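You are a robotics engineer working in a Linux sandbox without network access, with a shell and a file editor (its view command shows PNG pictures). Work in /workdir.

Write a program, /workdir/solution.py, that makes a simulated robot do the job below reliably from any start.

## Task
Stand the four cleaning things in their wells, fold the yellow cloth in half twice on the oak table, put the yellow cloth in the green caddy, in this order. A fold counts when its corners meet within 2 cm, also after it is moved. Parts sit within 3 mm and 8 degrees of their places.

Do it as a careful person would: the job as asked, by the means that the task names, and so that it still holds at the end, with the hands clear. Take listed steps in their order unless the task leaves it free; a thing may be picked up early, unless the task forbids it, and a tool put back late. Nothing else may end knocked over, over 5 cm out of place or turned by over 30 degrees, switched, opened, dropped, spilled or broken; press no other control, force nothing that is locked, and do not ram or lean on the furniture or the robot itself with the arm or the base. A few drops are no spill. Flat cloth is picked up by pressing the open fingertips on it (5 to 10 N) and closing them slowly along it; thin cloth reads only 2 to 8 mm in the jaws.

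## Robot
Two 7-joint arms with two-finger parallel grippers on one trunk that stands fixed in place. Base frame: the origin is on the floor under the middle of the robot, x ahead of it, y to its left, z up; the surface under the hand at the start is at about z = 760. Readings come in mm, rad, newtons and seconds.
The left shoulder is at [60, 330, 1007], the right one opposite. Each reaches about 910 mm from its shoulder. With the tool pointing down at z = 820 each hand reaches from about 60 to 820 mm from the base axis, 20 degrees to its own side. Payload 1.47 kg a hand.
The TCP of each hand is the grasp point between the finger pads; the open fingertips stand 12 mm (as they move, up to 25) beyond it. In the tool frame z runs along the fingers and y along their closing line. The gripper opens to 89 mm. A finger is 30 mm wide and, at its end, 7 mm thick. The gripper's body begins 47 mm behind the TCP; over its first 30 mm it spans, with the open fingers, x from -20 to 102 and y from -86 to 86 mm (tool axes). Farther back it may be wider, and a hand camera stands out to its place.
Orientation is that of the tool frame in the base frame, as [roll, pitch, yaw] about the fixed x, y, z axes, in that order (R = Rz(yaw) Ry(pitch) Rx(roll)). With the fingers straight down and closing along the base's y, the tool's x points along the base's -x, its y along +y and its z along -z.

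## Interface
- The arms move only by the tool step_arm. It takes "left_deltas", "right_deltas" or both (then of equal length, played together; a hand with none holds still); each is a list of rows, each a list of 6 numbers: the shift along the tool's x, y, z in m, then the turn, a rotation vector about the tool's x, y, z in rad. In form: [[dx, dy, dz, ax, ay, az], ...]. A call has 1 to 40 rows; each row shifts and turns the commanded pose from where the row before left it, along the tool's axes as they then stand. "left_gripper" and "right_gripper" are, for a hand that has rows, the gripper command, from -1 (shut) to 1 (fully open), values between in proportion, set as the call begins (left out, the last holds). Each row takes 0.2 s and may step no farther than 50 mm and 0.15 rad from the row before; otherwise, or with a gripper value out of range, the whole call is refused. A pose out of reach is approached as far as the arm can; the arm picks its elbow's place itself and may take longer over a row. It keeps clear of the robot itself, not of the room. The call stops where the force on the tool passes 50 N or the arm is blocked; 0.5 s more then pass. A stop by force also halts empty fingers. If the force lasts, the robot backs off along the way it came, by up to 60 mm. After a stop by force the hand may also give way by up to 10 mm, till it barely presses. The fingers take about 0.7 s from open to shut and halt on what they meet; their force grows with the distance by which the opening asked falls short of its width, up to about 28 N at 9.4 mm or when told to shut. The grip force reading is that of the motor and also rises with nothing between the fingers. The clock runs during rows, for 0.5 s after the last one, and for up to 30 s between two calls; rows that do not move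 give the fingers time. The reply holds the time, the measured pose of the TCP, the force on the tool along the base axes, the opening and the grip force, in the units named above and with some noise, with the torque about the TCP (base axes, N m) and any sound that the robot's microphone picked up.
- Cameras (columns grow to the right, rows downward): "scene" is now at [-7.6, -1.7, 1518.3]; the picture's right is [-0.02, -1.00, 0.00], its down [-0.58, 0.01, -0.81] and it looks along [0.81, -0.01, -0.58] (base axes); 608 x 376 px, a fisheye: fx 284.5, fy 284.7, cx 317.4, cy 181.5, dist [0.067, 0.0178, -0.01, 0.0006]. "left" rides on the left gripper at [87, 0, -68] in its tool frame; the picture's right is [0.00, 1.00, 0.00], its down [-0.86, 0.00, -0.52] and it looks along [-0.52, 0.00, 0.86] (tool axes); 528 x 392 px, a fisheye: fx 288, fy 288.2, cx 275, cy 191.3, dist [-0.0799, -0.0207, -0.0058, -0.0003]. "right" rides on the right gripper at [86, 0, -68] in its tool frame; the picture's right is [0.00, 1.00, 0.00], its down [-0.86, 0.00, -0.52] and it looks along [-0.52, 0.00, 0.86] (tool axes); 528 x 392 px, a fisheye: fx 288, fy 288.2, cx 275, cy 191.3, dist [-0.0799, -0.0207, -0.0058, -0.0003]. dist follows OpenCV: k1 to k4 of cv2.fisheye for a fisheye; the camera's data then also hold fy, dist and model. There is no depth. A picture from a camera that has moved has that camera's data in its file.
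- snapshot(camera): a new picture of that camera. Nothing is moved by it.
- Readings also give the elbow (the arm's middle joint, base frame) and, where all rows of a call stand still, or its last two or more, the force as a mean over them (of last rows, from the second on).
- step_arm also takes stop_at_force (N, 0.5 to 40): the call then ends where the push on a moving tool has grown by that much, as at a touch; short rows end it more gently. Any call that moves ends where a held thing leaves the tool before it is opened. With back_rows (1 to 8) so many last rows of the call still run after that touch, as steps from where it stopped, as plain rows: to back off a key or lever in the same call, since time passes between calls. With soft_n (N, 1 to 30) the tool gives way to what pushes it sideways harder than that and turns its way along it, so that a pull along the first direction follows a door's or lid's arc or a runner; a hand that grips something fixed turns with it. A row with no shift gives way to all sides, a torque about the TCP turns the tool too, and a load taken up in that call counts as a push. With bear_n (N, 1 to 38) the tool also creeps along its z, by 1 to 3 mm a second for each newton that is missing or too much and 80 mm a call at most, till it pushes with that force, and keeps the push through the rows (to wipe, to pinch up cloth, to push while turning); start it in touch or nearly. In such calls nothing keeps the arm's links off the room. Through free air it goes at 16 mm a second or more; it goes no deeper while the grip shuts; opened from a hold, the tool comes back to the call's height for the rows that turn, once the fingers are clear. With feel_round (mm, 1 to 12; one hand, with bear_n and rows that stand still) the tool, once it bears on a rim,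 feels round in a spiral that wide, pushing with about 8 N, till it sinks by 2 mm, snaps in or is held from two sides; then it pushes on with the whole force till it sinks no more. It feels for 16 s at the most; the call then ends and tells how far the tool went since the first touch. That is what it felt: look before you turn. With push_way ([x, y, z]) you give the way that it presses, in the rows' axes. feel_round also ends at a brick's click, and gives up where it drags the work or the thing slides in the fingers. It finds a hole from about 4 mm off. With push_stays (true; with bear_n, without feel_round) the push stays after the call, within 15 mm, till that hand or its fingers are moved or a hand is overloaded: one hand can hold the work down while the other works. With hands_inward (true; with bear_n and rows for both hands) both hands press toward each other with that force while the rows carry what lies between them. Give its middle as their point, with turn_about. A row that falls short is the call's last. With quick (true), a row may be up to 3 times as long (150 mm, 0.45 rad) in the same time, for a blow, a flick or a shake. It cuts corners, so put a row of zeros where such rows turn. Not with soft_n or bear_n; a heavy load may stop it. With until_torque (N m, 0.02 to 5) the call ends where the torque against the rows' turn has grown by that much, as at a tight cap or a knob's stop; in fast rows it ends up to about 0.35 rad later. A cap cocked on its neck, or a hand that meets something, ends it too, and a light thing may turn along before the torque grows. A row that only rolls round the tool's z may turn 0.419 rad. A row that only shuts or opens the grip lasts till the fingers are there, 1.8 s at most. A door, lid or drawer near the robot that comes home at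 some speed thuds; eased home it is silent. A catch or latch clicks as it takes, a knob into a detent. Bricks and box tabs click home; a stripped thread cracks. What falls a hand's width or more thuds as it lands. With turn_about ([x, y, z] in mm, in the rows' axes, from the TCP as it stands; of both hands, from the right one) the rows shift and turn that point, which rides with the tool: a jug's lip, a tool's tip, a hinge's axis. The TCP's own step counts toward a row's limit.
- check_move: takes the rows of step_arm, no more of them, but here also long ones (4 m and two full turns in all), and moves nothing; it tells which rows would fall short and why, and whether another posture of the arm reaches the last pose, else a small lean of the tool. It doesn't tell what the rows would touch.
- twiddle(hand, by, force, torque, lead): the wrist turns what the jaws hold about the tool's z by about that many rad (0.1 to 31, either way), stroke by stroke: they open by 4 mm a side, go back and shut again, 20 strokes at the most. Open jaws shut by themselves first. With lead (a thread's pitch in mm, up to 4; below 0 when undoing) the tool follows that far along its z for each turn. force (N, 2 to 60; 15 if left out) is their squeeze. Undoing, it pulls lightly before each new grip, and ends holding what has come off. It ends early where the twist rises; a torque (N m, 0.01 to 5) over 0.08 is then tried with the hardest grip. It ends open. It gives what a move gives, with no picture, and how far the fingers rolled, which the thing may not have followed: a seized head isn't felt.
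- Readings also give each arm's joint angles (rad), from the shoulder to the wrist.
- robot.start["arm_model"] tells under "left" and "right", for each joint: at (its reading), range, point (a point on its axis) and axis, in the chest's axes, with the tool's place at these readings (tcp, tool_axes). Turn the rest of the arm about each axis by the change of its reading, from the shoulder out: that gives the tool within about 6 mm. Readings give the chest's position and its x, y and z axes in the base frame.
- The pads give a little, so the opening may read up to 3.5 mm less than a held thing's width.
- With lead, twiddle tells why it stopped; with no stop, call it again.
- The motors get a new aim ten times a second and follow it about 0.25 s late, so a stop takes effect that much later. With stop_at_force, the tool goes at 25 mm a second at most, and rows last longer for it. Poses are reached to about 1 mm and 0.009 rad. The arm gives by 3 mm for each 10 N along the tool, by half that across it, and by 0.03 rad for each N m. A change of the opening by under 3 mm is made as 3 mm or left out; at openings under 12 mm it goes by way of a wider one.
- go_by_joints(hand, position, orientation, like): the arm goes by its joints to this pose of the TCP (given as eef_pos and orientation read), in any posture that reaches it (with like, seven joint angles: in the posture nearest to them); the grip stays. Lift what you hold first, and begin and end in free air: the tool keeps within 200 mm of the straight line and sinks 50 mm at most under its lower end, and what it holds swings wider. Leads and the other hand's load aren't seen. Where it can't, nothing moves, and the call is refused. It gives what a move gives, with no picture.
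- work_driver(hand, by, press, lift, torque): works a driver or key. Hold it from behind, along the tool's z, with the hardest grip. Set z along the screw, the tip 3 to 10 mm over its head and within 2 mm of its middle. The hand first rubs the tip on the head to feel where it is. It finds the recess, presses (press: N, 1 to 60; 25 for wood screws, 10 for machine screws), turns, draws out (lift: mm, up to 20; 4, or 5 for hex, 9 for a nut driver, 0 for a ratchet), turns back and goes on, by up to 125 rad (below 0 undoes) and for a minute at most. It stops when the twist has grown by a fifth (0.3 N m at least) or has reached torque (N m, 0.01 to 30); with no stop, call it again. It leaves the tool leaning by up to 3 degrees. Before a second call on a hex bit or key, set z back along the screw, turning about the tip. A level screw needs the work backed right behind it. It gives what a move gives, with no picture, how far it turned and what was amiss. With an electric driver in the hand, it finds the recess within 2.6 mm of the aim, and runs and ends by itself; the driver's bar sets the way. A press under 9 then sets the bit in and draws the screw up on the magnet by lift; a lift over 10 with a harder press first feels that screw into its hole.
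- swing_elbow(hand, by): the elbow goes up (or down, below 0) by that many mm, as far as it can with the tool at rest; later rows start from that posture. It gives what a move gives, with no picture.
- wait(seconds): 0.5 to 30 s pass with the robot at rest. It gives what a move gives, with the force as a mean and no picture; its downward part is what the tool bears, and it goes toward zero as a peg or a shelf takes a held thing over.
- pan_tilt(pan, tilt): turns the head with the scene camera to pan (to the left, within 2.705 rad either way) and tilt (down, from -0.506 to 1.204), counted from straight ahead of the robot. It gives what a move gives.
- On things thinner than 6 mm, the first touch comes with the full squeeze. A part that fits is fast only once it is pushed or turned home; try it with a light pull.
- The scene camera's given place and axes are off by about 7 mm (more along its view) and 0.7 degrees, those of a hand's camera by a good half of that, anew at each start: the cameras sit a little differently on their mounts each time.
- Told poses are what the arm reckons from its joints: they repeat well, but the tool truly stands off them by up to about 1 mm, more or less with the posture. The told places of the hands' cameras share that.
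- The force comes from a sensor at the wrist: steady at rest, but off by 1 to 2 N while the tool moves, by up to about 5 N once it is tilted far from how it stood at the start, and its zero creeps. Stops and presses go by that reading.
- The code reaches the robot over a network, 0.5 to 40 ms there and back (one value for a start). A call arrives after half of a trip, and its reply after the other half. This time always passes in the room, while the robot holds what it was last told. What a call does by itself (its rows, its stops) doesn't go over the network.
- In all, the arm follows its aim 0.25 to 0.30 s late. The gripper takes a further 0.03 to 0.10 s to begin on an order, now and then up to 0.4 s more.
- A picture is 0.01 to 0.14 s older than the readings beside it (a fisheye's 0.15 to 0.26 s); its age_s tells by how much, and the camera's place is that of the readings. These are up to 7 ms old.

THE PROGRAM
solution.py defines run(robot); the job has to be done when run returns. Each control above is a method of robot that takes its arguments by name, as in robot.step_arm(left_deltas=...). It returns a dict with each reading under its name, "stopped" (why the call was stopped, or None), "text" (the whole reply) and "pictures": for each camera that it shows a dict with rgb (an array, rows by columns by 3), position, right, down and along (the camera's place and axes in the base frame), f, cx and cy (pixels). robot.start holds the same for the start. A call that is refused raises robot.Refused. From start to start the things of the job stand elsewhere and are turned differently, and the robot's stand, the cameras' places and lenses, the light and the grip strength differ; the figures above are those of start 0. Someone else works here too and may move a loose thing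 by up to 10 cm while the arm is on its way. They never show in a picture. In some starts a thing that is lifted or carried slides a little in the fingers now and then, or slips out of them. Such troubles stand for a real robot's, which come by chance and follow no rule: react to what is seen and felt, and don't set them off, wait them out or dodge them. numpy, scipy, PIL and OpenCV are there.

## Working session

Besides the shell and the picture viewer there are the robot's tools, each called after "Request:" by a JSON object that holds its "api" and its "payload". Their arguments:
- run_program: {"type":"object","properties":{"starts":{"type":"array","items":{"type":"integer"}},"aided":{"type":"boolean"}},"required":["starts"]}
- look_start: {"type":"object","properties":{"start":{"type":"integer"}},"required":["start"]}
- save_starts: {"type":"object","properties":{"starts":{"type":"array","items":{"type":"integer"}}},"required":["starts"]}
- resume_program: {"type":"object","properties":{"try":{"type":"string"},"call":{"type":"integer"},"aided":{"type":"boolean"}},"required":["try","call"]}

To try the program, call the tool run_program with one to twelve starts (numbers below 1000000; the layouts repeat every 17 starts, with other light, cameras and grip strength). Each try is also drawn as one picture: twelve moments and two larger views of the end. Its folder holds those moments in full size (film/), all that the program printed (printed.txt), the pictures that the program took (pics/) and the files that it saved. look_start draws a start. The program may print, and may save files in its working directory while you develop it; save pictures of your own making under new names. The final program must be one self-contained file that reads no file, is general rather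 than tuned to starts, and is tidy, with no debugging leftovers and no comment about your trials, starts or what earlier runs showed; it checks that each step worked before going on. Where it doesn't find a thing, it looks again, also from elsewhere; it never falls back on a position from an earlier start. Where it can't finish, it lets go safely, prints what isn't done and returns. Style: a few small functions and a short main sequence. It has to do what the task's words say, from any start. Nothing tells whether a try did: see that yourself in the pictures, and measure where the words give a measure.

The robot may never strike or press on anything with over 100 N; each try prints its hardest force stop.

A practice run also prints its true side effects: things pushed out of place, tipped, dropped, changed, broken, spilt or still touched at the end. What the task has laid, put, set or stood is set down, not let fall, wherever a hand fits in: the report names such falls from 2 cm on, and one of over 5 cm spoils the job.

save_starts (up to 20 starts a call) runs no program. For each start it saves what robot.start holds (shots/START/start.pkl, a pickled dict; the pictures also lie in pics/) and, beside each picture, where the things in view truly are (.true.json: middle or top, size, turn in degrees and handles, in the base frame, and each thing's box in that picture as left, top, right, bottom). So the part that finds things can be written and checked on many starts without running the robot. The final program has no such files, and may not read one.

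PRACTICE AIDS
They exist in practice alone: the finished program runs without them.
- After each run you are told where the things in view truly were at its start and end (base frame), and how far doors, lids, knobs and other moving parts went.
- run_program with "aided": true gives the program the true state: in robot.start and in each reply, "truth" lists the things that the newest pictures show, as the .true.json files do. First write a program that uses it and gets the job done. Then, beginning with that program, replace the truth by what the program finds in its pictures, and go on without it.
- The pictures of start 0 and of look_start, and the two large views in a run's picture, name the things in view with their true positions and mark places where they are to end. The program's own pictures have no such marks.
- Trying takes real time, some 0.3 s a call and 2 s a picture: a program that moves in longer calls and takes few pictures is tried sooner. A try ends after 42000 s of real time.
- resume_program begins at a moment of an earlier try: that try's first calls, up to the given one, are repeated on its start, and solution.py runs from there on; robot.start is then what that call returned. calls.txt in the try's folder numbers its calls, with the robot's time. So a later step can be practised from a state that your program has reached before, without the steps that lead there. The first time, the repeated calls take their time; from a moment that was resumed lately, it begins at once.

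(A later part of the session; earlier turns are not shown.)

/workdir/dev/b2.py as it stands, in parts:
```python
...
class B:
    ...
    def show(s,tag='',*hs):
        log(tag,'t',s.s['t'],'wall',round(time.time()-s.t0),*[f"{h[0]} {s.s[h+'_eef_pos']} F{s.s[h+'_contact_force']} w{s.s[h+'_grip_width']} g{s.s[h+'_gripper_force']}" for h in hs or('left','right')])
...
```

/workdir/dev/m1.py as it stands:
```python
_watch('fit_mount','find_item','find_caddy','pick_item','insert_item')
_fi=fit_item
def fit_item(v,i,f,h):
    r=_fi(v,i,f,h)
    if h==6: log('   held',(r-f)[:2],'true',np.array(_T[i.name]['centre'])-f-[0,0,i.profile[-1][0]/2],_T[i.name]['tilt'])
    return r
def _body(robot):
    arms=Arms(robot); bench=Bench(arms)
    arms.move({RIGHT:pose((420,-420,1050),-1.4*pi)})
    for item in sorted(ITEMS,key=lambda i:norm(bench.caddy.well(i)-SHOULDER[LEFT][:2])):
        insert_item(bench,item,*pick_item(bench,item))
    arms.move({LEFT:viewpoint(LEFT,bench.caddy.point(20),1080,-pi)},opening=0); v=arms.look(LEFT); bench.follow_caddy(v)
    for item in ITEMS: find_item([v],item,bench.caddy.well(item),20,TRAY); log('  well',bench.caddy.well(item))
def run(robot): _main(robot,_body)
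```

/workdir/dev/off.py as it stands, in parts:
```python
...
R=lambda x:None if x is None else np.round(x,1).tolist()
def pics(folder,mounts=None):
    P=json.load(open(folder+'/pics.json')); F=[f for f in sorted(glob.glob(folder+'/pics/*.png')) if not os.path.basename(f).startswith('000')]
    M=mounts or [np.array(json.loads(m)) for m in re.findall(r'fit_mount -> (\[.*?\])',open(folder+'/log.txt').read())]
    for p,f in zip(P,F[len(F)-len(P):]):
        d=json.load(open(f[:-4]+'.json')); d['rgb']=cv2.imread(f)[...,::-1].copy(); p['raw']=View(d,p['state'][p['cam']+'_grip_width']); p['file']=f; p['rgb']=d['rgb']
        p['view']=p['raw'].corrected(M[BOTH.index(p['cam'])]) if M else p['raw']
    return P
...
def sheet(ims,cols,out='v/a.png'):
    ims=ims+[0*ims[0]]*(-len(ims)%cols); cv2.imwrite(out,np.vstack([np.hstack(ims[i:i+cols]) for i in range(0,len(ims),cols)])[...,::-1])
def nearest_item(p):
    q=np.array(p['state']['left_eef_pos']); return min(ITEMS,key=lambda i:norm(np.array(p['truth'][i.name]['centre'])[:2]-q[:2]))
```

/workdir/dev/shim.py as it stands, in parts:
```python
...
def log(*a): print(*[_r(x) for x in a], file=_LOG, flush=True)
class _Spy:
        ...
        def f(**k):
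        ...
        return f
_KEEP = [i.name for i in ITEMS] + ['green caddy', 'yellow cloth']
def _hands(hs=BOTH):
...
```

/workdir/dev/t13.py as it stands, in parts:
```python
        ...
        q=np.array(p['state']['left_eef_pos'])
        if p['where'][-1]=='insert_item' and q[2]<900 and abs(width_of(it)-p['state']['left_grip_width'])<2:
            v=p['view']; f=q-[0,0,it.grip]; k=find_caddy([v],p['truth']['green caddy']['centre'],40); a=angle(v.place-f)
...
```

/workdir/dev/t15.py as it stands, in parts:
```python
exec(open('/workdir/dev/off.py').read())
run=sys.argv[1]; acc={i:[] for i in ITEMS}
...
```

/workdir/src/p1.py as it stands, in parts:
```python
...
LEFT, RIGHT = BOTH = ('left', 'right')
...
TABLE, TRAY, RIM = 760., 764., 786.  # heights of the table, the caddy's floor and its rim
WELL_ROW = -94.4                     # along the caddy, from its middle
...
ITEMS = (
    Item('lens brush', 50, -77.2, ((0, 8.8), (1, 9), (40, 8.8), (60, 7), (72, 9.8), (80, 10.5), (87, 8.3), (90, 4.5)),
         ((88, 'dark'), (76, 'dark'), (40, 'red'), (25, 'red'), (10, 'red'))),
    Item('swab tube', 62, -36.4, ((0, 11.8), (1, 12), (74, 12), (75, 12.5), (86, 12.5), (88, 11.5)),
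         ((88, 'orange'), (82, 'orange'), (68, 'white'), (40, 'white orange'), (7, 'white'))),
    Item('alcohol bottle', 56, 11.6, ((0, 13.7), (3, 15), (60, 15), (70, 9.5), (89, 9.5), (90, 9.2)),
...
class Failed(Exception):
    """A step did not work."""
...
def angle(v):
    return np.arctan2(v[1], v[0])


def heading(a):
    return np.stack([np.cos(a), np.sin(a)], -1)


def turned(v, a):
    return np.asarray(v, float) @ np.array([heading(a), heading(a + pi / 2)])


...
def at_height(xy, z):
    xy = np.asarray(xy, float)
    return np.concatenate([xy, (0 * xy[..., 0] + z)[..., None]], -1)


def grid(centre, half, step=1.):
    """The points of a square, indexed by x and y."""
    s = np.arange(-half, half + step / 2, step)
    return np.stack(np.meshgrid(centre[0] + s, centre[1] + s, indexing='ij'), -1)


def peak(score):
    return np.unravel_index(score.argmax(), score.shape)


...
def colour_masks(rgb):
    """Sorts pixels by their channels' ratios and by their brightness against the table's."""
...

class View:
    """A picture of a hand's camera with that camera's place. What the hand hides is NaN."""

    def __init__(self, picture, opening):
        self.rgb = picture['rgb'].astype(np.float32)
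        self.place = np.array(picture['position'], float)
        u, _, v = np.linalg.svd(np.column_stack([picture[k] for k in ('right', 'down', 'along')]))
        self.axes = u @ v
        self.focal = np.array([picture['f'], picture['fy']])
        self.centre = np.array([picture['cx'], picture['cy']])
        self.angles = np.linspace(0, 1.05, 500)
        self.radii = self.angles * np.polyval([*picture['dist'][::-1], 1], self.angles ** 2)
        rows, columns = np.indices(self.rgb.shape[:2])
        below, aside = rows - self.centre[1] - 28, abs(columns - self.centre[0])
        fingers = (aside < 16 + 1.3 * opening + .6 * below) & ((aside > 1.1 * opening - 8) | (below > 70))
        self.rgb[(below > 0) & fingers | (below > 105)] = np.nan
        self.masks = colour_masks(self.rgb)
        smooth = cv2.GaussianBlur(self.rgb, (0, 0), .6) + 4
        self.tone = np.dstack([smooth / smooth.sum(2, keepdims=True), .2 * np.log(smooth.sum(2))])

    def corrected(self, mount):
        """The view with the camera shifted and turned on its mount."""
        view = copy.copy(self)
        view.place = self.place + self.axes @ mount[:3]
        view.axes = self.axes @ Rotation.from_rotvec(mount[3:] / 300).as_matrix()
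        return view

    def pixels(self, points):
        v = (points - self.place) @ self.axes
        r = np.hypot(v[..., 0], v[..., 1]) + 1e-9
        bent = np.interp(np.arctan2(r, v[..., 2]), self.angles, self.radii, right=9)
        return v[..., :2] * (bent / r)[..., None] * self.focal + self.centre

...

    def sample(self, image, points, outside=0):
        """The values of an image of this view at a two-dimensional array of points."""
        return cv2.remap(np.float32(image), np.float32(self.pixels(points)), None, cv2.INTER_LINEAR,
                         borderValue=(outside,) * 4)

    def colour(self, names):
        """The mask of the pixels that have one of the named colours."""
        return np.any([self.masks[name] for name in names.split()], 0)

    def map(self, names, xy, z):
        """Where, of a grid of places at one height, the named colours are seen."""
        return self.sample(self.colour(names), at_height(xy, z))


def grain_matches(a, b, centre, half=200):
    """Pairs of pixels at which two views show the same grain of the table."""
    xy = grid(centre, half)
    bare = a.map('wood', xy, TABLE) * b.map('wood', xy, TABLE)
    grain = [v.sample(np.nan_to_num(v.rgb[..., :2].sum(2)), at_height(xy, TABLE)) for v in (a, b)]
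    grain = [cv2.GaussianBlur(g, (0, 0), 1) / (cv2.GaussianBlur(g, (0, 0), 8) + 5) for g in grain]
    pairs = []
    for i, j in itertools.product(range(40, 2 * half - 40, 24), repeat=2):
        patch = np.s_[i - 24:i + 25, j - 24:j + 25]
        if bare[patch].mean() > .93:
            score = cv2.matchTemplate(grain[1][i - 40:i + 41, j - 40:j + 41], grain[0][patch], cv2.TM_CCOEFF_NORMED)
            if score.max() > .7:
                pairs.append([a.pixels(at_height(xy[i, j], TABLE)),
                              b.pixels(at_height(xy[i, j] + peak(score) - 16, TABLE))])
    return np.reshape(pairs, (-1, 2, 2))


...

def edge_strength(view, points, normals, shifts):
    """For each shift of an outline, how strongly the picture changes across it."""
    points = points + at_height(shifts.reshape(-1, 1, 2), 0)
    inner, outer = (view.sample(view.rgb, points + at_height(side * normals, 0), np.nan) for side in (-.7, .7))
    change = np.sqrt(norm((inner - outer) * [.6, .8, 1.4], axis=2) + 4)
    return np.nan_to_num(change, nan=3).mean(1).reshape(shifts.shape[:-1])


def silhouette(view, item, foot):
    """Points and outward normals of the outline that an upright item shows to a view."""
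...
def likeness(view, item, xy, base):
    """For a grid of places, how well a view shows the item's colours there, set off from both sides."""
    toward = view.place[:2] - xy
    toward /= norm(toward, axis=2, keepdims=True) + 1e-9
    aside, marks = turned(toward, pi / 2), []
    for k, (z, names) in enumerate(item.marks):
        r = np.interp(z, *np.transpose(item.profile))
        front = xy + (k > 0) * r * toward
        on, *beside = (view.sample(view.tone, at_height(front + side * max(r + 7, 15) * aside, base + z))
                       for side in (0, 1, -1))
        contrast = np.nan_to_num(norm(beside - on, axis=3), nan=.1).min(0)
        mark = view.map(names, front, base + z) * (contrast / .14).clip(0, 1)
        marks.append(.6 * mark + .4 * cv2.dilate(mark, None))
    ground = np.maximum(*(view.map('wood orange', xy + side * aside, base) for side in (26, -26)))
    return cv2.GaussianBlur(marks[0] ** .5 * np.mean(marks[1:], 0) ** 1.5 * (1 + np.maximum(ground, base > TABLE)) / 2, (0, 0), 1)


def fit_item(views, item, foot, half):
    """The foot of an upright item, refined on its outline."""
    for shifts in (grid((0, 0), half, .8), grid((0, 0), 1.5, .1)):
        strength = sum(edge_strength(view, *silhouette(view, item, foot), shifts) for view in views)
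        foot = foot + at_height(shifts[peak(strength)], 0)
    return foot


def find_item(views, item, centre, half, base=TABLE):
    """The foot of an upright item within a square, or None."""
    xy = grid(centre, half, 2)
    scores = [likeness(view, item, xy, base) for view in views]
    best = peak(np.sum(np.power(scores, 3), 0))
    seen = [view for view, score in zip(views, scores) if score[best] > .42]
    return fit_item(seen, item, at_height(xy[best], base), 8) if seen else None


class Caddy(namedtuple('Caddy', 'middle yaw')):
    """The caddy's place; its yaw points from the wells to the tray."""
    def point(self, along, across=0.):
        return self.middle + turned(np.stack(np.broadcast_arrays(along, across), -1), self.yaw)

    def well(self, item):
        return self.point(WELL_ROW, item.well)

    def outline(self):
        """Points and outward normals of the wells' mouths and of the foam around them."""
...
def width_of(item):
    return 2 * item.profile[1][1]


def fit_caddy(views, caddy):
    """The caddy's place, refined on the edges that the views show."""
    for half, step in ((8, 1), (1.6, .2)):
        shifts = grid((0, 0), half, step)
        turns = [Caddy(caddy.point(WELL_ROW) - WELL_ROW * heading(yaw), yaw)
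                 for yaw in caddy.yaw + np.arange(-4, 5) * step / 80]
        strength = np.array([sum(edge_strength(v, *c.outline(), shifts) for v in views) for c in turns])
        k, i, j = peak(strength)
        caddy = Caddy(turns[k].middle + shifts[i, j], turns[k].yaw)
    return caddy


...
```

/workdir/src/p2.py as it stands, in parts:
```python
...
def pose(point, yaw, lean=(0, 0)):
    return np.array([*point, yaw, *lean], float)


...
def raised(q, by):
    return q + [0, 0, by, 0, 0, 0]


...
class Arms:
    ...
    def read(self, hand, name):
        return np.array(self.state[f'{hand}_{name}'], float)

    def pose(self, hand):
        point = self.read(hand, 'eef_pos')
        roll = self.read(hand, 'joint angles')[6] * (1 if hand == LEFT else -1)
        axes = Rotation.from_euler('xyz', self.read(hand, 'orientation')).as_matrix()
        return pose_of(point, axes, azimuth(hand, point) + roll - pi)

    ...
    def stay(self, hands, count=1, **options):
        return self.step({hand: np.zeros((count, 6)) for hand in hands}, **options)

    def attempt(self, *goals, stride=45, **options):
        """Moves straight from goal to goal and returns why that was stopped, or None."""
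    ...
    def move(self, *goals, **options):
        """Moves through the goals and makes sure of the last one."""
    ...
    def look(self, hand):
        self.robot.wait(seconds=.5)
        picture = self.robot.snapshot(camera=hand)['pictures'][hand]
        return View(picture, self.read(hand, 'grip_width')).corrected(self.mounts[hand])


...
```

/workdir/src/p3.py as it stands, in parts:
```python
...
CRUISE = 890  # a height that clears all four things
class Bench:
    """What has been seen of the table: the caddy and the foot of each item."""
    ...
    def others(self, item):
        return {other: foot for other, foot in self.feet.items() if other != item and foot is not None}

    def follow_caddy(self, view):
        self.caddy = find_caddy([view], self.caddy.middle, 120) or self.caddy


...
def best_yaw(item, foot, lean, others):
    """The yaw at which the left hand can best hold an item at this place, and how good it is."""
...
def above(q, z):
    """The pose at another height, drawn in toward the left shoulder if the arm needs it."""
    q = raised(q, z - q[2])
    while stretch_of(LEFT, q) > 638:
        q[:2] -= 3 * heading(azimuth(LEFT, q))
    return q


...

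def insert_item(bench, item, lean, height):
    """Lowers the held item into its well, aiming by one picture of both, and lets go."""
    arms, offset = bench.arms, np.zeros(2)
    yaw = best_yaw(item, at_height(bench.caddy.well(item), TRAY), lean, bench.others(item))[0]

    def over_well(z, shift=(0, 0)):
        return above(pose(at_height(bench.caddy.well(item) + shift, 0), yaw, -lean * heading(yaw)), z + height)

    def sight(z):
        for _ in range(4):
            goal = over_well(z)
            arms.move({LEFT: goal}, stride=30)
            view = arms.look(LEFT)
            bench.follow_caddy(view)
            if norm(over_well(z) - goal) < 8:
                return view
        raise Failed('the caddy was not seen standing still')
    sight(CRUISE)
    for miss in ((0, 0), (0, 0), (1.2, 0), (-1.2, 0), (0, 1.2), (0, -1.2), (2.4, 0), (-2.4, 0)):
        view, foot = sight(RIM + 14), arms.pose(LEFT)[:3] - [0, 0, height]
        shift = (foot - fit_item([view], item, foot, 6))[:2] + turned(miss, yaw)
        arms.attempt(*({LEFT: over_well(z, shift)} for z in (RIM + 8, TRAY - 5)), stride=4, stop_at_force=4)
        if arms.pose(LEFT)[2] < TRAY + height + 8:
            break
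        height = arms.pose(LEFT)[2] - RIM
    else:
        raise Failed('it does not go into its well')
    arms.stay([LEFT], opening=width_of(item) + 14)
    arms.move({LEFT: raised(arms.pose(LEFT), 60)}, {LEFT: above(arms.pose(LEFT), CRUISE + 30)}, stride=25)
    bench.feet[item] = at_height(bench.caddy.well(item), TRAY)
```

```bash
cd /workdir; for s in 0 1 2 4 5 7 8 14; do echo "== $s"; tail -n +8 runs/028_start$s/log.txt | grep -vE "^find_item|EXC|pick_item|  well" | awk '/^find_caddy/{ if (last!=substr($0,1,20)) print; last=substr($0,1,20); next} {print}' | sed -e "s/\['stop_at_force'\] stopped in row//; s/(left hand)://; s/ F\[.*//" | cut -c1-140; done
```

```text
== 0
find_caddy -> [[553.1, 243.7], 4.75] T [556.0, 246.0] 4.76 c 31 t 43.7
   held [-1.3, -1.0] true [0.2, 0.6, 0.5] 0
   ! call 35  11  the force on the tool changed by as much as was asked; the commanded pose now l l[473.1, 335.3, 813.2]
insert_item lens brush -> None T [474.0, 336.0, 809.0] 0 c 37 t 52.8
   held [-0.6, -1.4] true [0.9, -0.3, -0.1] 0
   ! call 50  11  the force on the tool changed by as much as was asked; the commanded pose now l l[513.8, 337.6, 823.4]
insert_item swab tube -> None T [515.0, 338.0, 808.0] 0 c 52 t 73.4
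find_caddy -> [[554.6, 244.1], 4.76] T [556.0, 246.0] 4.76 c 61 t 84.8
   held [0.1, -0.4] true [-0.2, 1.1, -0.1] 0
   ! call 65  11  the force on the tool changed by as much as was asked; the commanded pose now l l[562.5, 339.1, 819.6]
insert_item alcohol bottle -> None T [562.0, 339.0, 809.0] 0 c 67 t 93.8
find_caddy -> [[559.6, 243.7], 4.77] T [556.0, 246.0] 4.76 c 76 t 106.5
find_caddy -> [[555.0, 244.2], 4.75] T [556.0, 246.0] 4.76 c 79 t 110.3
   held [-1.7, -0.8] true [0.3, 0.5, 0.4] 0
   ! call 80  11  the force on the tool changed by as much as was asked; the commanded pose now l l[619.5, 341.8, 842.0]
insert_item screen spray -> None T [619.0, 342.0, 822.0] 0 c 82 t 116.4
find_caddy -> [[554.3, 243.1], 4.74] T [557.0, 245.0] 4.75 c 85 t 119.9
END t 119.9 wall 283
== 1
find_caddy -> [[561.7, 136.7], 1.28] T [561.0, 137.0] 1.29 c 31 t 45.1
   held [-0.3, -0.0] true [-1.2, -0.3, -0.4] 0
   ! call 35  11  the force on the tool changed by as much as was asked; the commanded pose now l l[472.2, 65.5, 842.0]
insert_item screen spray -> None T [471.0, 65.0, 822.0] 0 c 37 t 54.1
find_caddy -> [[562.5, 136.8], 1.28] T [561.0, 137.0] 1.29 c 46 t 65.5
   held [-0.8, 0.1] true [-2.2, -0.1, 0.0] 1
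   ! call 50  11  the force on the tool changed by as much as was asked; the commanded pose now l l[525.1, 50.2, 819.3]
insert_item alcohol bottle -> None T [523.0, 50.0, 809.0] 0 c 52 t 74.7
find_caddy -> [[563.1, 138.1], 1.28] T [561.0, 137.0] 1.29 c 64 t 92.4
   held [0.1, 0.1] true [-1.1, -1.3, -0.2] 0
   ! call 65  11  the force on the tool changed by as much as was asked; the commanded pose now l l[570.9, 37.3, 826.3]
insert_item swab tube -> None T [570.0, 36.0, 808.0] 0 c 67 t 98.6
find_caddy -> [[562.1, 136.9], 1.29] T [561.0, 137.0] 1.29 c 76 t 110.2
find_caddy -> [[564.7, 138.2], 1.27] T [561.0, 137.0] 1.29 c 79 t 113.3
   held [0.0, -0.5] true [-0.4, -1.2, -0.3] 0
   ! call 80  11  the force on the tool changed by as much as was asked; the commanded pose now l l[610.7, 25.4, 814.2]
insert_item lens brush -> None T [610.0, 24.0, 809.0] 0 c 82 t 119.8
find_caddy -> [[561.6, 137.8], 1.29] T [561.0, 137.0] 1.29 c 85 t 123.1
END t 123.1 wall 315
== 2
find_caddy -> [[590.8, 17.3], 4.45] T [591.0, 18.0] 4.45 c 31 t 48.0
   held [3.2, -5.2] true [-0.1, 0.8, 0.6] 0
   ! call 35  7  touch l[537.1, 134.1, 836.1]
   held [5.1, -5.4] true [0.0, 0.5, 0.3] 1
   ! call 39  7  touch l[535.7, 133.6, 836.1]
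   held [4.5, -5.1] true [0.2, -0.2, 0.4] 1
   ! call 43  8  touch l[535.8, 134.6, 835.8]
   held [4.7, -5.6] true [0.3, -0.4, -0.1] 1
   ! call 47  8  touch l[536.5, 133.2, 835.7]
   held [4.5, -5.2] true [1.1, -0.1, 0.2] 1
   ! call 51  7  touch l[535.6, 132.5, 835.7]
   held [3.0, 3.1] true [0.0, 0.3, -0.2] 2
   ! call 55  6  touch l[538.5, 125.4, 835.7]
   held [4.2, -5.6] true [0.8, 0.5, 0.2] 2
   ! call 59  8  touch l[534.4, 135.6, 835.5]
   held [4.9, -5.4] true [0.8, -0.5, 0.5] 2
   ! call 63  7  touch l[537.9, 131.6, 835.4]
XX insert_item Failed('it does not go into its well') line [530] l[537.9, 131.6, 835.4]
END t 85.8 wall 234
== 4
find_caddy -> [[454.3, 160.6], 4.7] T [454.0, 161.0] 4.71 c 32 t 52.5
find_caddy -> [[354.7, 159.2], -0.0] T [454.0, 161.0] 4.71 c 35 t 55.5
find_caddy -> [[454.6, 162.3], 4.7] T [454.0, 161.0] 4.71 c 38 t 59.1
find_caddy -> [[354.8, 167.5], 6.28] T [454.0, 161.0] 4.71 c 41 t 63.0
find_caddy -> [[455.7, 162.6], 4.71] T [454.0, 161.0] 4.71 c 44 t 67.1
XX insert_item Failed('the caddy was not seen standing still') line [523, 520] l[260.1, 90.6, 849.7]
END t 67.1 wall 169
== 5
find_caddy -> [[530.2, 247.5], 3.28] T [532.0, 247.0] 3.28 c 31 t 42.8
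   held [-0.2, 0.4] true [1.6, -0.6, 1.0] 0
   ! call 35  11  the force on the tool changed by as much as was asked; the commanded pose now l l[614.1, 336.6, 812.9]
insert_item lens brush -> None T [616.0, 336.0, 809.0] 0 c 37 t 52.4
find_caddy -> [[529.9, 248.2], 3.27] T [532.0, 247.0] 3.28 c 49 t 73.1
   held [-1.9, 1.7] true [0.4, 0.1, 0.7] 0
   ! call 50  11  the force on the tool changed by as much as was asked; the commanded pose now l l[621.2, 294.2, 826.0]
insert_item swab tube -> None T [621.0, 295.0, 808.0] 0 c 52 t 79.3
find_caddy -> [[530.7, 247.4], 3.27] T [532.0, 246.0] 3.28 c 61 t 93.8
find_caddy -> [[476.1, 235.6], 0.13] T [532.0, 246.0] 3.28 c 64 t 96.9
find_caddy -> [[530.2, 246.9], 3.28] T [532.0, 246.0] 3.28 c 67 t 100.9
find_caddy -> [[475.6, 240.9], 0.13] T [532.0, 246.0] 3.28 c 70 t 105.0
find_caddy -> [[529.5, 248.2], 3.26] T [532.0, 246.0] 3.28 c 73 t 109.1
XX insert_item Failed('the caddy was not seen standing still') line [523, 520] l[380.7, 240.6, 857.7]
END t 109.1 wall 290
== 7
find_caddy -> [[596.2, 50.2], 4.65] T [597.0, 51.0] 4.64 c 31 t 44.0
   held [-0.4, 0.4] true [0.0, 0.4, 0.8] 0
   ! call 35  11  the force on the tool changed by as much as was asked; the commanded pose now l l[525.9, 148.5, 813.9]
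insert_item lens brush -> None T [526.0, 149.0, 809.0] 0 c 37 t 53.5
   held [-0.1, 0.3] true [-0.5, 0.5, 0.9] 0
   ! call 50  11  the force on the tool changed by as much as was asked; the commanded pose now l l[566.1, 146.1, 827.1]
insert_item swab tube -> None T [566.0, 146.0, 808.0] 0 c 52 t 74.3
find_caddy -> [[597.5, 49.6], 4.65] T [597.0, 51.0] 4.64 c 61 t 85.2
find_caddy -> [[596.8, 49.5], 4.65] T [597.0, 51.0] 4.64 c 64 t 88.3
   held [-0.9, 0.1] true [-1.0, 0.4, 0.1] 0
   ! call 65  11  the force on the tool changed by as much as was asked; the commanded pose now l l[615.0, 142.2, 819.3]
insert_item alcohol bottle -> None T [614.0, 143.0, 809.0] 0 c 67 t 94.8
find_caddy -> [[605.7, 49.8], 4.65] T [597.0, 51.0] 4.64 c 76 t 104.0
find_caddy -> [[597.5, 50.3], 4.65] T [597.0, 51.0] 4.64 c 79 t 106.6
find_caddy -> [[606.3, 49.1], 4.65] T [597.0, 51.0] 4.64 c 82 t 109.2
find_caddy -> [[596.8, 50.8], 4.64] T [597.0, 51.0] 4.64 c 85 t 111.6
XX insert_item Failed('the caddy was not seen standing still') line [521, 520] l[679.4, 139.3, 967.8]
END t 111.6 wall 290
== 8
find_caddy -> [[639.4, 98.1], 4.78] T [640.0, 100.0] 4.78 c 31 t 44.5
find_caddy -> [[638.9, 97.6], 4.77] T [640.0, 100.0] 4.78 c 34 t 47.8
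   held [-0.4, -1.9] true [0.6, -1.2, -0.4] 1
   ! call 35  11  the force on the tool changed by as much as was asked; the commanded pose now l l[556.6, 188.9, 813.3]
insert_item lens brush -> None T [557.0, 189.0, 809.0] 0 c 37 t 54.2
find_caddy -> [[639.6, 97.8], 4.77] T [641.0, 100.0] 4.78 c 46 t 67.9
   held [1.5, -1.0] true [1.5, 0.3, -0.5] 0
   ! call 50  11  the force on the tool changed by as much as was asked; the commanded pose now l l[597.1, 191.1, 825.7]
insert_item swab tube -> None T [598.0, 191.0, 808.0] 0 c 52 t 77.2
find_caddy -> [[640.3, 97.7], 4.77] T [641.0, 100.0] 4.78 c 61 t 88.8
   held [-0.4, -1.8] true [-0.8, -0.5, -0.6] 0
   ! call 65  11  the force on the tool changed by as much as was asked; the commanded pose now l l[646.1, 194.8, 821.3]
insert_item alcohol bottle -> None T [646.0, 195.0, 809.0] 0 c 67 t 98.2
find_caddy -> [[650.2, 98.3], 4.78] T [641.0, 100.0] 4.78 c 76 t 109.2
find_caddy -> [[642.4, 97.3], 4.79] T [641.0, 100.0] 4.78 c 79 t 111.6
find_caddy -> [[651.5, 97.5], 4.8] T [641.0, 100.0] 4.78 c 82 t 114.2
find_caddy -> [[643.9, 96.4], 4.81] T [641.0, 100.0] 4.78 c 85 t 116.7
XX insert_item Failed('the caddy was not seen standing still') line [521, 520] l[709.8, 196.7, 968.3]
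END t 116.7 wall 297
== 14
find_caddy -> [[554.6, 8.3], 3.13] T [554.0, 6.0] 3.14 c 31 t 47.1
   held [6.1, -1.8] true [1.7, -0.5, 0.6] 1
   ! call 35  8  touch l[644.2, 86.5, 835.9]
   held [2.5, -0.2] true [3.0, -1.3, 0.2] 1
   ! call 39  11  the force on the tool changed by as much as was asked; the commanded pose now l l[647.8, 85.3, 814.0]
insert_item lens brush -> None T [649.0, 84.0, 809.0] 0 c 41 t 61.3
   held [0.1, 3.0] true [-0.6, 1.4, 0.6] 0
   ! call 54  11  the force on the tool changed by as much as was asked; the commanded pose now l l[649.2, 40.5, 825.3]
insert_item swab tube -> None T [649.0, 41.0, 808.0] 0 c 56 t 81.5
   held [0.2, 1.0] true [-0.5, 0.5, -1.2] 1
   ! call 69  11  the force on the tool changed by as much as was asked; the commanded pose now l l[648.8, -5.2, 820.4]
insert_item alcohol bottle -> None T [649.0, -5.0, 809.0] 0 c 71 t 102.8
find_caddy -> [[501.1, 6.4], 0.04] T [554.0, 6.0] 3.14 c 83 t 118.9
find_caddy -> [[556.6, 2.6], 3.18] T [554.0, 6.0] 3.14 c 86 t 124.1
find_caddy -> [[501.7, 8.4], 0.05] T [554.0, 6.0] 3.14 c 89 t 128.6
find_caddy -> [[556.6, 2.6], 3.19] T [554.0, 6.0] 3.14 c 92 t 132.9
XX insert_item Failed('the caddy was not seen standing still') line [523, 520] l[404.8, 70.6, 879.6]
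END t 132.9 wall 342
```

```bash
cd /workdir && cat > dev/t16.py <<'E'
exec(open('/workdir/dev/off.py').read())
ims=[]
for s,c in ((2,34),(14,34),(4,35),(5,64),(7,76),(8,79),(0,79),(14,83)):
    p=[p for p in pics(f'runs/028_start{s}') if p['call']==c][0]; t=p['truth']['green caddy']; k=Caddy(np.array(t['centre'][:2]),np.radians(t['yaw']))
    im=np.uint8(np.clip(np.nan_to_num(p['view'].rgb,nan=0)*.8+p['rgb']*1.,0,255))
    for q in p['view'].pixels(k.outline()[0][::2]): cv2.circle(im,tuple((q+.5).astype(int)),0,(0,255,255),-1)
    cv2.putText(im,f'{s} {c}',(3,14),0,.5,(255,255,0)); ims.append(im[:330,50:500])
sheet(ims,4)
E
python dev/t16.py
```

```text
(no output)
```

View /workdir/v/a.png

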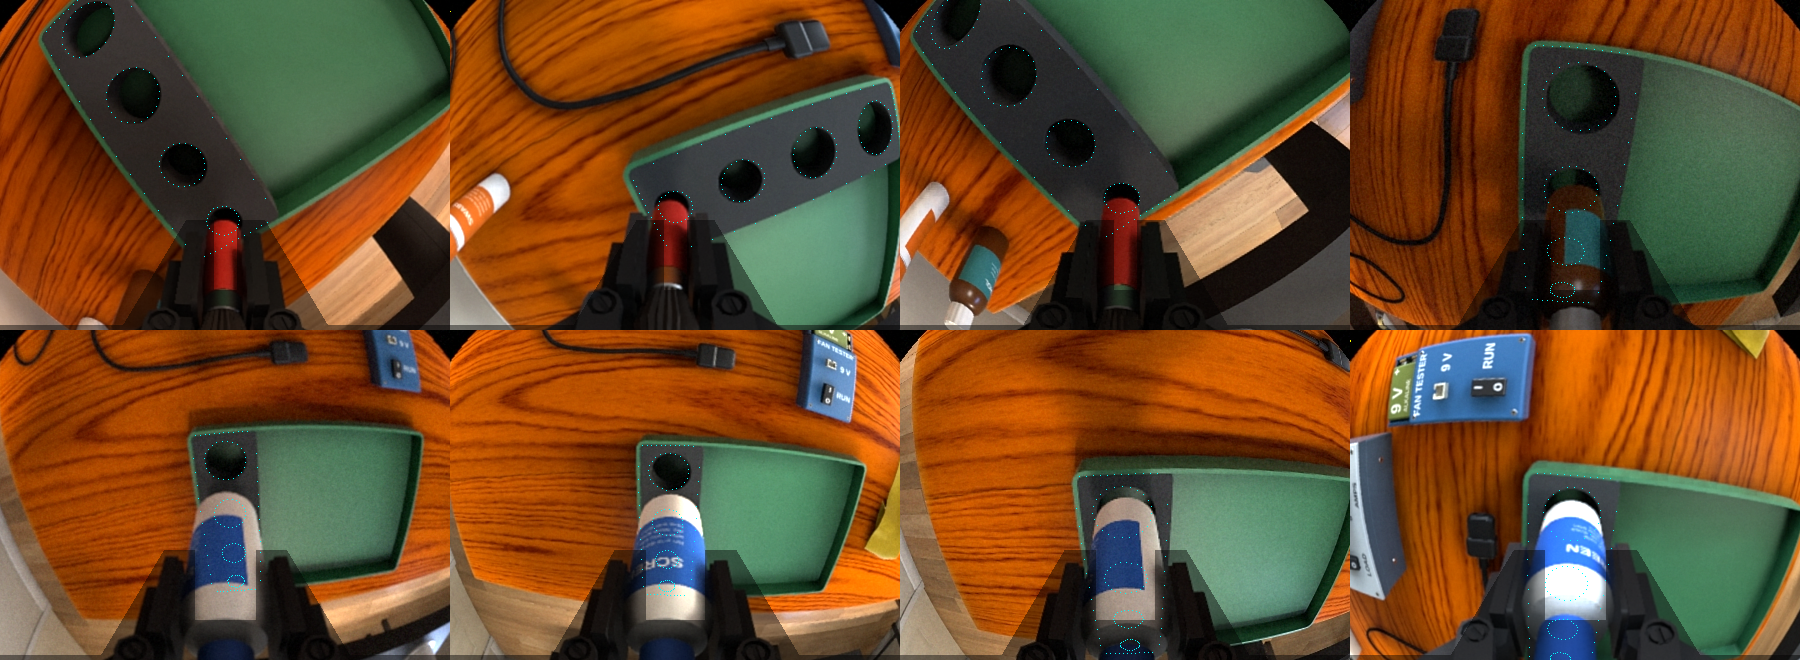

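```bash
cd /workdir && python - <<'E'
s=open('src/p1.py').read()
a=s.index("class View:"); b=s.index("    def corrected")
s=s[:a]+'''class View:
    """A picture of a hand's camera with that camera's place."""

    def __init__(self, picture, opening):
        self.rgb = picture['rgb'].astype(np.float32)
        self.place = np.array(picture['position'], float)
        u, _, v = np.linalg.svd(np.column_stack([picture[k] for k in ('right', 'down', 'along')]))
        self.axes = u @ v
        self.focal = np.array([picture['f'], picture['fy']])
        self.centre = np.array([picture['cx'], picture['cy']])
        self.angles = np.linspace(0, 1.05, 500)
        self.radii = self.angles * np.polyval([*picture['dist'][::-1], 1], self.angles ** 2)
        rows, columns = np.indices(self.rgb.shape[:2])
        below, aside = rows - self.centre[1] - 28, abs(columns - self.centre[0])
        fingers = (aside < 16 + 1.3 * opening + .6 * below) & ((aside > 1.1 * opening - 8) | (below > 70))
        self.clear = np.uint8(~((below > 0) & fingers | (below > 105)))
        self.masks = colour_masks(self.rgb)
        smooth = cv2.GaussianBlur(self.rgb, (0, 0), .6) + 4
        self.tone = np.dstack([smooth / smooth.sum(2, keepdims=True), .2 * np.log(smooth.sum(2))])

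    def hide(self, points):
        """Leaves out what lies behind these points."""
        cv2.fillConvexPoly(self.clear, cv2.convexHull(np.int32(self.pixels(points).clip(-2000, 2000))), 0)

'''+s[b:]
s=s.replace('''        """The mask of the pixels that have one of the named colours."""
        return np.any([self.masks[name] for name in names.split()], 0)''','''        """The mask of the unhidden pixels that have one of the named colours."""
        return np.any([self.masks[name] for name in names.split()], 0) * self.clear''')
s=s.replace('''    def sample(self, image, points, outside=0):''','''    def sample(self, image, points):''').replace(''', cv2.INTER_LINEAR,
                         borderValue=(outside,) * 4)''',', cv2.INTER_LINEAR)')
s=s.replace("v.sample(np.nan_to_num(v.rgb[..., :2].sum(2)),","v.sample(v.rgb[..., :2].sum(2),")
s=s.replace("np.nan_to_num(norm(beside - on, axis=3), nan=.1).min(0)","norm(beside - on, axis=3).min(0)")
s=s.replace('''    inner, outer = (view.sample(view.rgb, points + at_height(side * normals, 0), np.nan) for side in (-.7, .7))
    change = np.sqrt(norm((inner - outer) * [.6, .8, 1.4], axis=2) + 4)
    return np.nan_to_num(change, nan=3).mean(1).reshape(shifts.shape[:-1])''','''    inner, outer = (view.sample(view.rgb, points + at_height(side * normals, 0)) for side in (-.7, .7))
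    change = np.sqrt(norm((inner - outer) * [.6, .8, 1.4], axis=2) + 4)
    return (change @ weights).reshape(shifts.shape[:-1])''')
s=s.replace("def edge_strength(view, points, normals, shifts):","def edge_strength(view, points, normals, weights, shifts):")
s=s.replace('''def fit_item(views, item, foot, half):
    """The foot of an upright item, refined on its outline."""
    for shifts in (grid((0, 0), half, .8), grid((0, 0), 1.5, .1)):
        strength = sum(edge_strength(view, *silhouette(view, item, foot), shifts) for view in views)
''','''def fit_item(views, item, foot, up_to=120):
    """The foot of an upright item, refined on its outline up to a height."""
    for shifts in (grid((0, 0), 8, .8), grid((0, 0), 1.5, .1)):
        outlines = [silhouette(view, item, foot) for view in views]
        strength = sum(edge_strength(view, points, normals, points[:, 2] < foot[2] + up_to, shifts)
                       for view, (points, normals) in zip(views, outlines))
''').replace("at_height(xy[best], base), 8) if seen","at_height(xy[best], base)) if seen")
a=s.index("def fit_caddy")
s=s[:a]+'''def fit_caddy(views, caddy, half):
    """The caddy's place, refined on the edges that the views show."""
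    for half, step in ((half, 1), (1.6, .2)):
        shifts, points = grid((0, 0), half, step), caddy.outline()[0]
        seen = [view.sample(cv2.erode(view.clear, np.ones((9, 9))), points[None])[0] for view in views]
        turns = [Caddy(caddy.point(WELL_ROW) - WELL_ROW * heading(yaw), yaw)
                 for yaw in caddy.yaw + np.arange(-4, 5) * step * half / 700]
        strength = np.array([sum(edge_strength(view, *c.outline(), weights, shifts)
                                 for view, weights in zip(views, seen)) for c in turns])
        k, i, j = peak(strength)
        caddy = Caddy(turns[k].middle + shifts[i, j], turns[k].yaw)
    return caddy


def find_caddy(views, centre, half, yaws=np.arange(0, 2 * pi, .05)):
    """The caddy with its middle within a square, or None. A part of it may be hidden."""
    xy, local = grid(centre, half + 172, 4), grid((0, 0), 172, 4)
    green, dark, wood = (np.mean([v.map(c, xy, RIM) for v in views], 0) for c in ('green', 'dark', 'wood'))
    scores = []
    for yaw in yaws:
        along, across = np.moveaxis(turned(local, -yaw), 2, 0)
        inside = (abs(along) < 126) & (abs(across) < 96)
        tray = inside & (along > -66)
        parts = ((green, 2. * tray - 1), (dark, .5 * (inside & ~tray)), (wood, -1. * inside))
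        scores.append(sum(cv2.matchTemplate(seen, np.float32(part), cv2.TM_CCORR) for seen, part in parts))
    k, i, j = peak(np.array(scores))
    if scores[k][i, j] < 400:
        return None
    return fit_caddy(views, Caddy(grid(centre, half, 4)[i, j], yaws[k]), 11)
'''
s=s.replace("step * half / 700","step / 90")
open('src/p1.py','w').write(s)

s=open('src/p3.py').read()
s=s.replace('''        self.caddy = find_caddy([view], self.caddy.middle, 120) or self.caddy
''','''        """Notes where the caddy is now and tells whether it has been moved."""
        before = self.caddy
        found = find_caddy([view], before.middle, 120, before.yaw + np.arange(-10, 11) * .05) or before
        moved = norm(found.point(WELL_ROW) - before.point(WELL_ROW)) > 20
        self.caddy = found if moved else fit_caddy([view], before, 6)
        return moved
''')
a=s.index("def insert_item")
s=s[:a]+'''def insert_item(bench, item, lean, height):
    """Lowers the held item into its well, aiming by one picture of both, and lets go."""
    arms = bench.arms

    def carrying(xy, z):
        return {LEFT: above(pose(at_height(xy, 0), yaw, -lean * heading(yaw)), z + height)}

    def look_past_item():
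        view, foot = arms.look(LEFT), arms.pose(LEFT)[:3] - [0, 0, height]
        seen = fit_item([view], item, foot, 25)
        view.hide(silhouette(view, item, seen)[0])
        return bench.follow_caddy(view), (foot - seen)[:2]

    for miss in ((0, 0), (0, 0), (0, 0), (1.2, 0), (-1.2, 0), (0, 1.2), (0, -1.2), (2.4, 0), (-2.4, 0)):
        yaw = best_yaw(item, at_height(bench.caddy.well(item), TRAY), lean, bench.others(item))[0]
        arms.move(carrying(bench.caddy.point(-40), CRUISE + 30))
        look_past_item()
        arms.move(*(carrying(bench.caddy.well(item), z) for z in (CRUISE, RIM + 14)), stride=30)
        moved, offset = look_past_item()
        aim = bench.caddy.well(item) + offset + turned(miss, yaw)
        if not moved:
            arms.attempt(carrying(aim, RIM + 8), carrying(aim, TRAY - 5), stride=4, stop_at_force=4)
            if arms.pose(LEFT)[2] < TRAY + height + 8:
                break
            height = arms.pose(LEFT)[2] - RIM
        arms.move(carrying(arms.pose(LEFT)[:2], CRUISE))
    else:
        raise Failed('it does not go into its well')
    arms.stay([LEFT], opening=width_of(item) + 14)
    arms.move({LEFT: raised(arms.pose(LEFT), 60)}, {LEFT: above(arms.pose(LEFT), CRUISE + 30)}, stride=25)
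    bench.feet[item] = at_height(bench.caddy.well(item), TRAY)
'''
open('src/p3.py','w').write(s)
s=open('dev/m1.py').read()
s=s.replace("def fit_item(v,i,f,h):","def fit_item(v,i,f,h=120):").replace("if h==6:","if h==25 and f[2]<850:").replace("'find_caddy',","'fit_caddy',")
open('dev/m1.py','w').write(s)
E
cat > dev/t17.py <<'E'
exec(open('/workdir/dev/off.py').read())
for s in (0,1,2,4,5,7,8,14):
    out=[]
    for p in pics(f'runs/028_start{s}'):
        if 'insert_item' not in p['where']: continue
        it=min(ITEMS,key=lambda i:abs(width_of(i)-p['state']['left_grip_width'])); v=p['view']; q=np.array(p['state']['left_eef_pos']); f=q-[0,0,it.grip]
        t=p['truth']['green caddy']; k=Caddy(np.array(t['centre'][:2]),np.radians(t['yaw']))
        if norm(q[:2]-k.well(it))>20: continue
        seen=fit_item([v],it,f,25); v.hide(silhouette(v,it,seen)[0]); b=Bench.__new__(Bench); b.caddy=Caddy(k.middle+[2,-2],k.yaw+.01); m=b.follow_caddy(v)
        c=find_caddy([v],k.middle+[40,-50],120,k.yaw+np.arange(-10,11)*.05); a=angle(v.place-q)
        out.append('%s%s%s w%s h%s f%s'%(it.name[1],'^' if f[2]>850 else '_','M'*int(m),R(turned(b.caddy.well(it)-k.well(it),-a)),R(turned(seen[:2]-p['truth'][it.name]['centre'][:2],-a)),c and R(norm(c.well(it)-k.well(it)))))
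    print(s,*[o.replace(', ',',') for o in out[:8]],sep=' | ')
E
python dev/t17.py
```

```text
0 | e^ w[-1.8,-1.3] h[-2.4,-1.9] f2.1 | e_ w[-1.8,-1.5] h[-2.2,-1.6] f2.4 | w^ w[-1.5,-1.7] h[-3.2,-1.4] f2.1 | w_ w[-1.7,-1.8] h[-2.4,-1.2] f2.5 | l^ w[-0.5,-2.0] h[-1.0,-1.4] f2.0 | l_ w[-0.5,-2.4] h[-0.2,-1.1] f2.4 | c^ w[-0.3,-2.1] h[-2.2,-1.2] f2.2 | c_ w[0.1,-2.4] h[-1.8,-1.4] f2.4
1 | c^ w[-0.0,0.5] h[0.6,1.1] f0.5 | c_ w[0.0,0.8] h[0.4,0.8] f0.7 | l^ w[0.7,0.3] h[1.5,1.8] f0.8 | l_ w[0.3,0.6] h[0.5,-0.2] f0.5 | w^ w[0.3,-0.0] h[0.7,0.1] f0.3 | w_ w[0.2,1.0] h[0.9,1.8] f1.1 | e^ w[1.1,0.3] h[0.1,0.0] f1.1 | e_ w[1.0,0.7] h[0.4,0.7] f1.0
2 | e^ w[0.4,-0.8] h[-0.9,-0.6] f0.8 | e_ w[0.0,-1.0] h[-0.2,-0.6] f1.1 | e_ w[0.1,-0.8] h[-0.1,-0.4] f1.0 | e_ w[-0.0,-0.7] h[-1.3,0.0] f0.6 | e_ w[0.3,-1.0] h[-1.0,-0.1] f0.9 | e_ w[0.2,-0.8] h[-1.6,-0.9] f1.0 | e_ w[0.2,-0.8] h[-0.9,-0.2] f1.0 | e_ w[0.3,-1.1] h[-1.5,-1.2] f1.2
4 | e^ w[0.7,1.1] h[-0.9,-0.1] f1.2 | e_ w[0.7,0.5] h[-0.1,-0.2] f0.9 | e_ w[0.7,0.5] h[-1.0,0.3] f0.9
5 | e^ w[-1.3,-0.4] h[-1.8,-0.6] f1.3 | e_ w[-1.3,-0.2] h[6.6,1.4] f1.2 | w^ w[-0.7,-1.2] h[-1.2,-1.5] f1.4 | w_ w[-0.8,-1.5] h[-1.7,-2.1] f1.8 | l^ w[-0.8,-1.1] h[-0.2,-2.0] f1.4 | l_ w[-1.0,-1.3] h[0.3,-1.7] f1.6 | l_ w[-1.2,-1.3] h[-0.0,-1.7] f1.7
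7 | e^ w[-0.7,-1.5] h[-1.1,-0.7] f1.5 | e_ w[-0.6,-1.5] h[-0.1,-0.5] f1.8 | w^ w[-0.7,-1.0] h[0.7,0.0] f1.0 | w_ w[-1.3,-1.2] h[0.6,-0.2] f1.7 | l^ w[0.2,-1.1] h[13.4,-3.7] f1.2 | l_ w[-0.4,-1.6] h[-0.2,-0.2] f1.8 | c^ w[0.1,-0.7] h[-0.5,0.1] f0.7 | c^ w[-0.1,-0.5] h[-0.4,0.3] f0.5
8 | e^ w[0.3,-1.4] h[-1.5,-1.1] f1.5 | e_ w[0.3,-1.9] h[-1.0,-1.2] f1.9 | w^ w[-0.3,-1.7] h[-0.3,-1.6] f1.9 | w_ w[-0.5,-2.2] h[-0.5,-1.3] f2.1 | l^ w[0.0,-2.4] h[0.7,-1.8] f2.3 | l_ w[0.0,-2.2] h[1.0,-1.2] f2.3 | c^ w[0.6,-2.6] h[-0.4,-1.8] f2.6 | c^ w[0.4,-2.3] h[0.0,-1.7] f2.4
14 | e^ w[0.5,1.9] h[-1.0,1.2] f2.1 | e_ w[0.3,1.8] h[-0.2,1.1] f1.9 | e_ w[0.2,1.5] h[-1.1,0.8] f1.7 | w^ w[-1.3,1.2] h[-2.6,0.4] f1.8 | w_ w[-1.5,1.0] h[-1.7,0.7] f1.7 | l^ w[-0.6,0.9] h[2.3,2.6] f1.1 | l_ w[-0.6,0.8] h[-0.8,0.7] f1.0 | c^ w[-0.7,0.7] h[-1.8,0.8] f1.1
```

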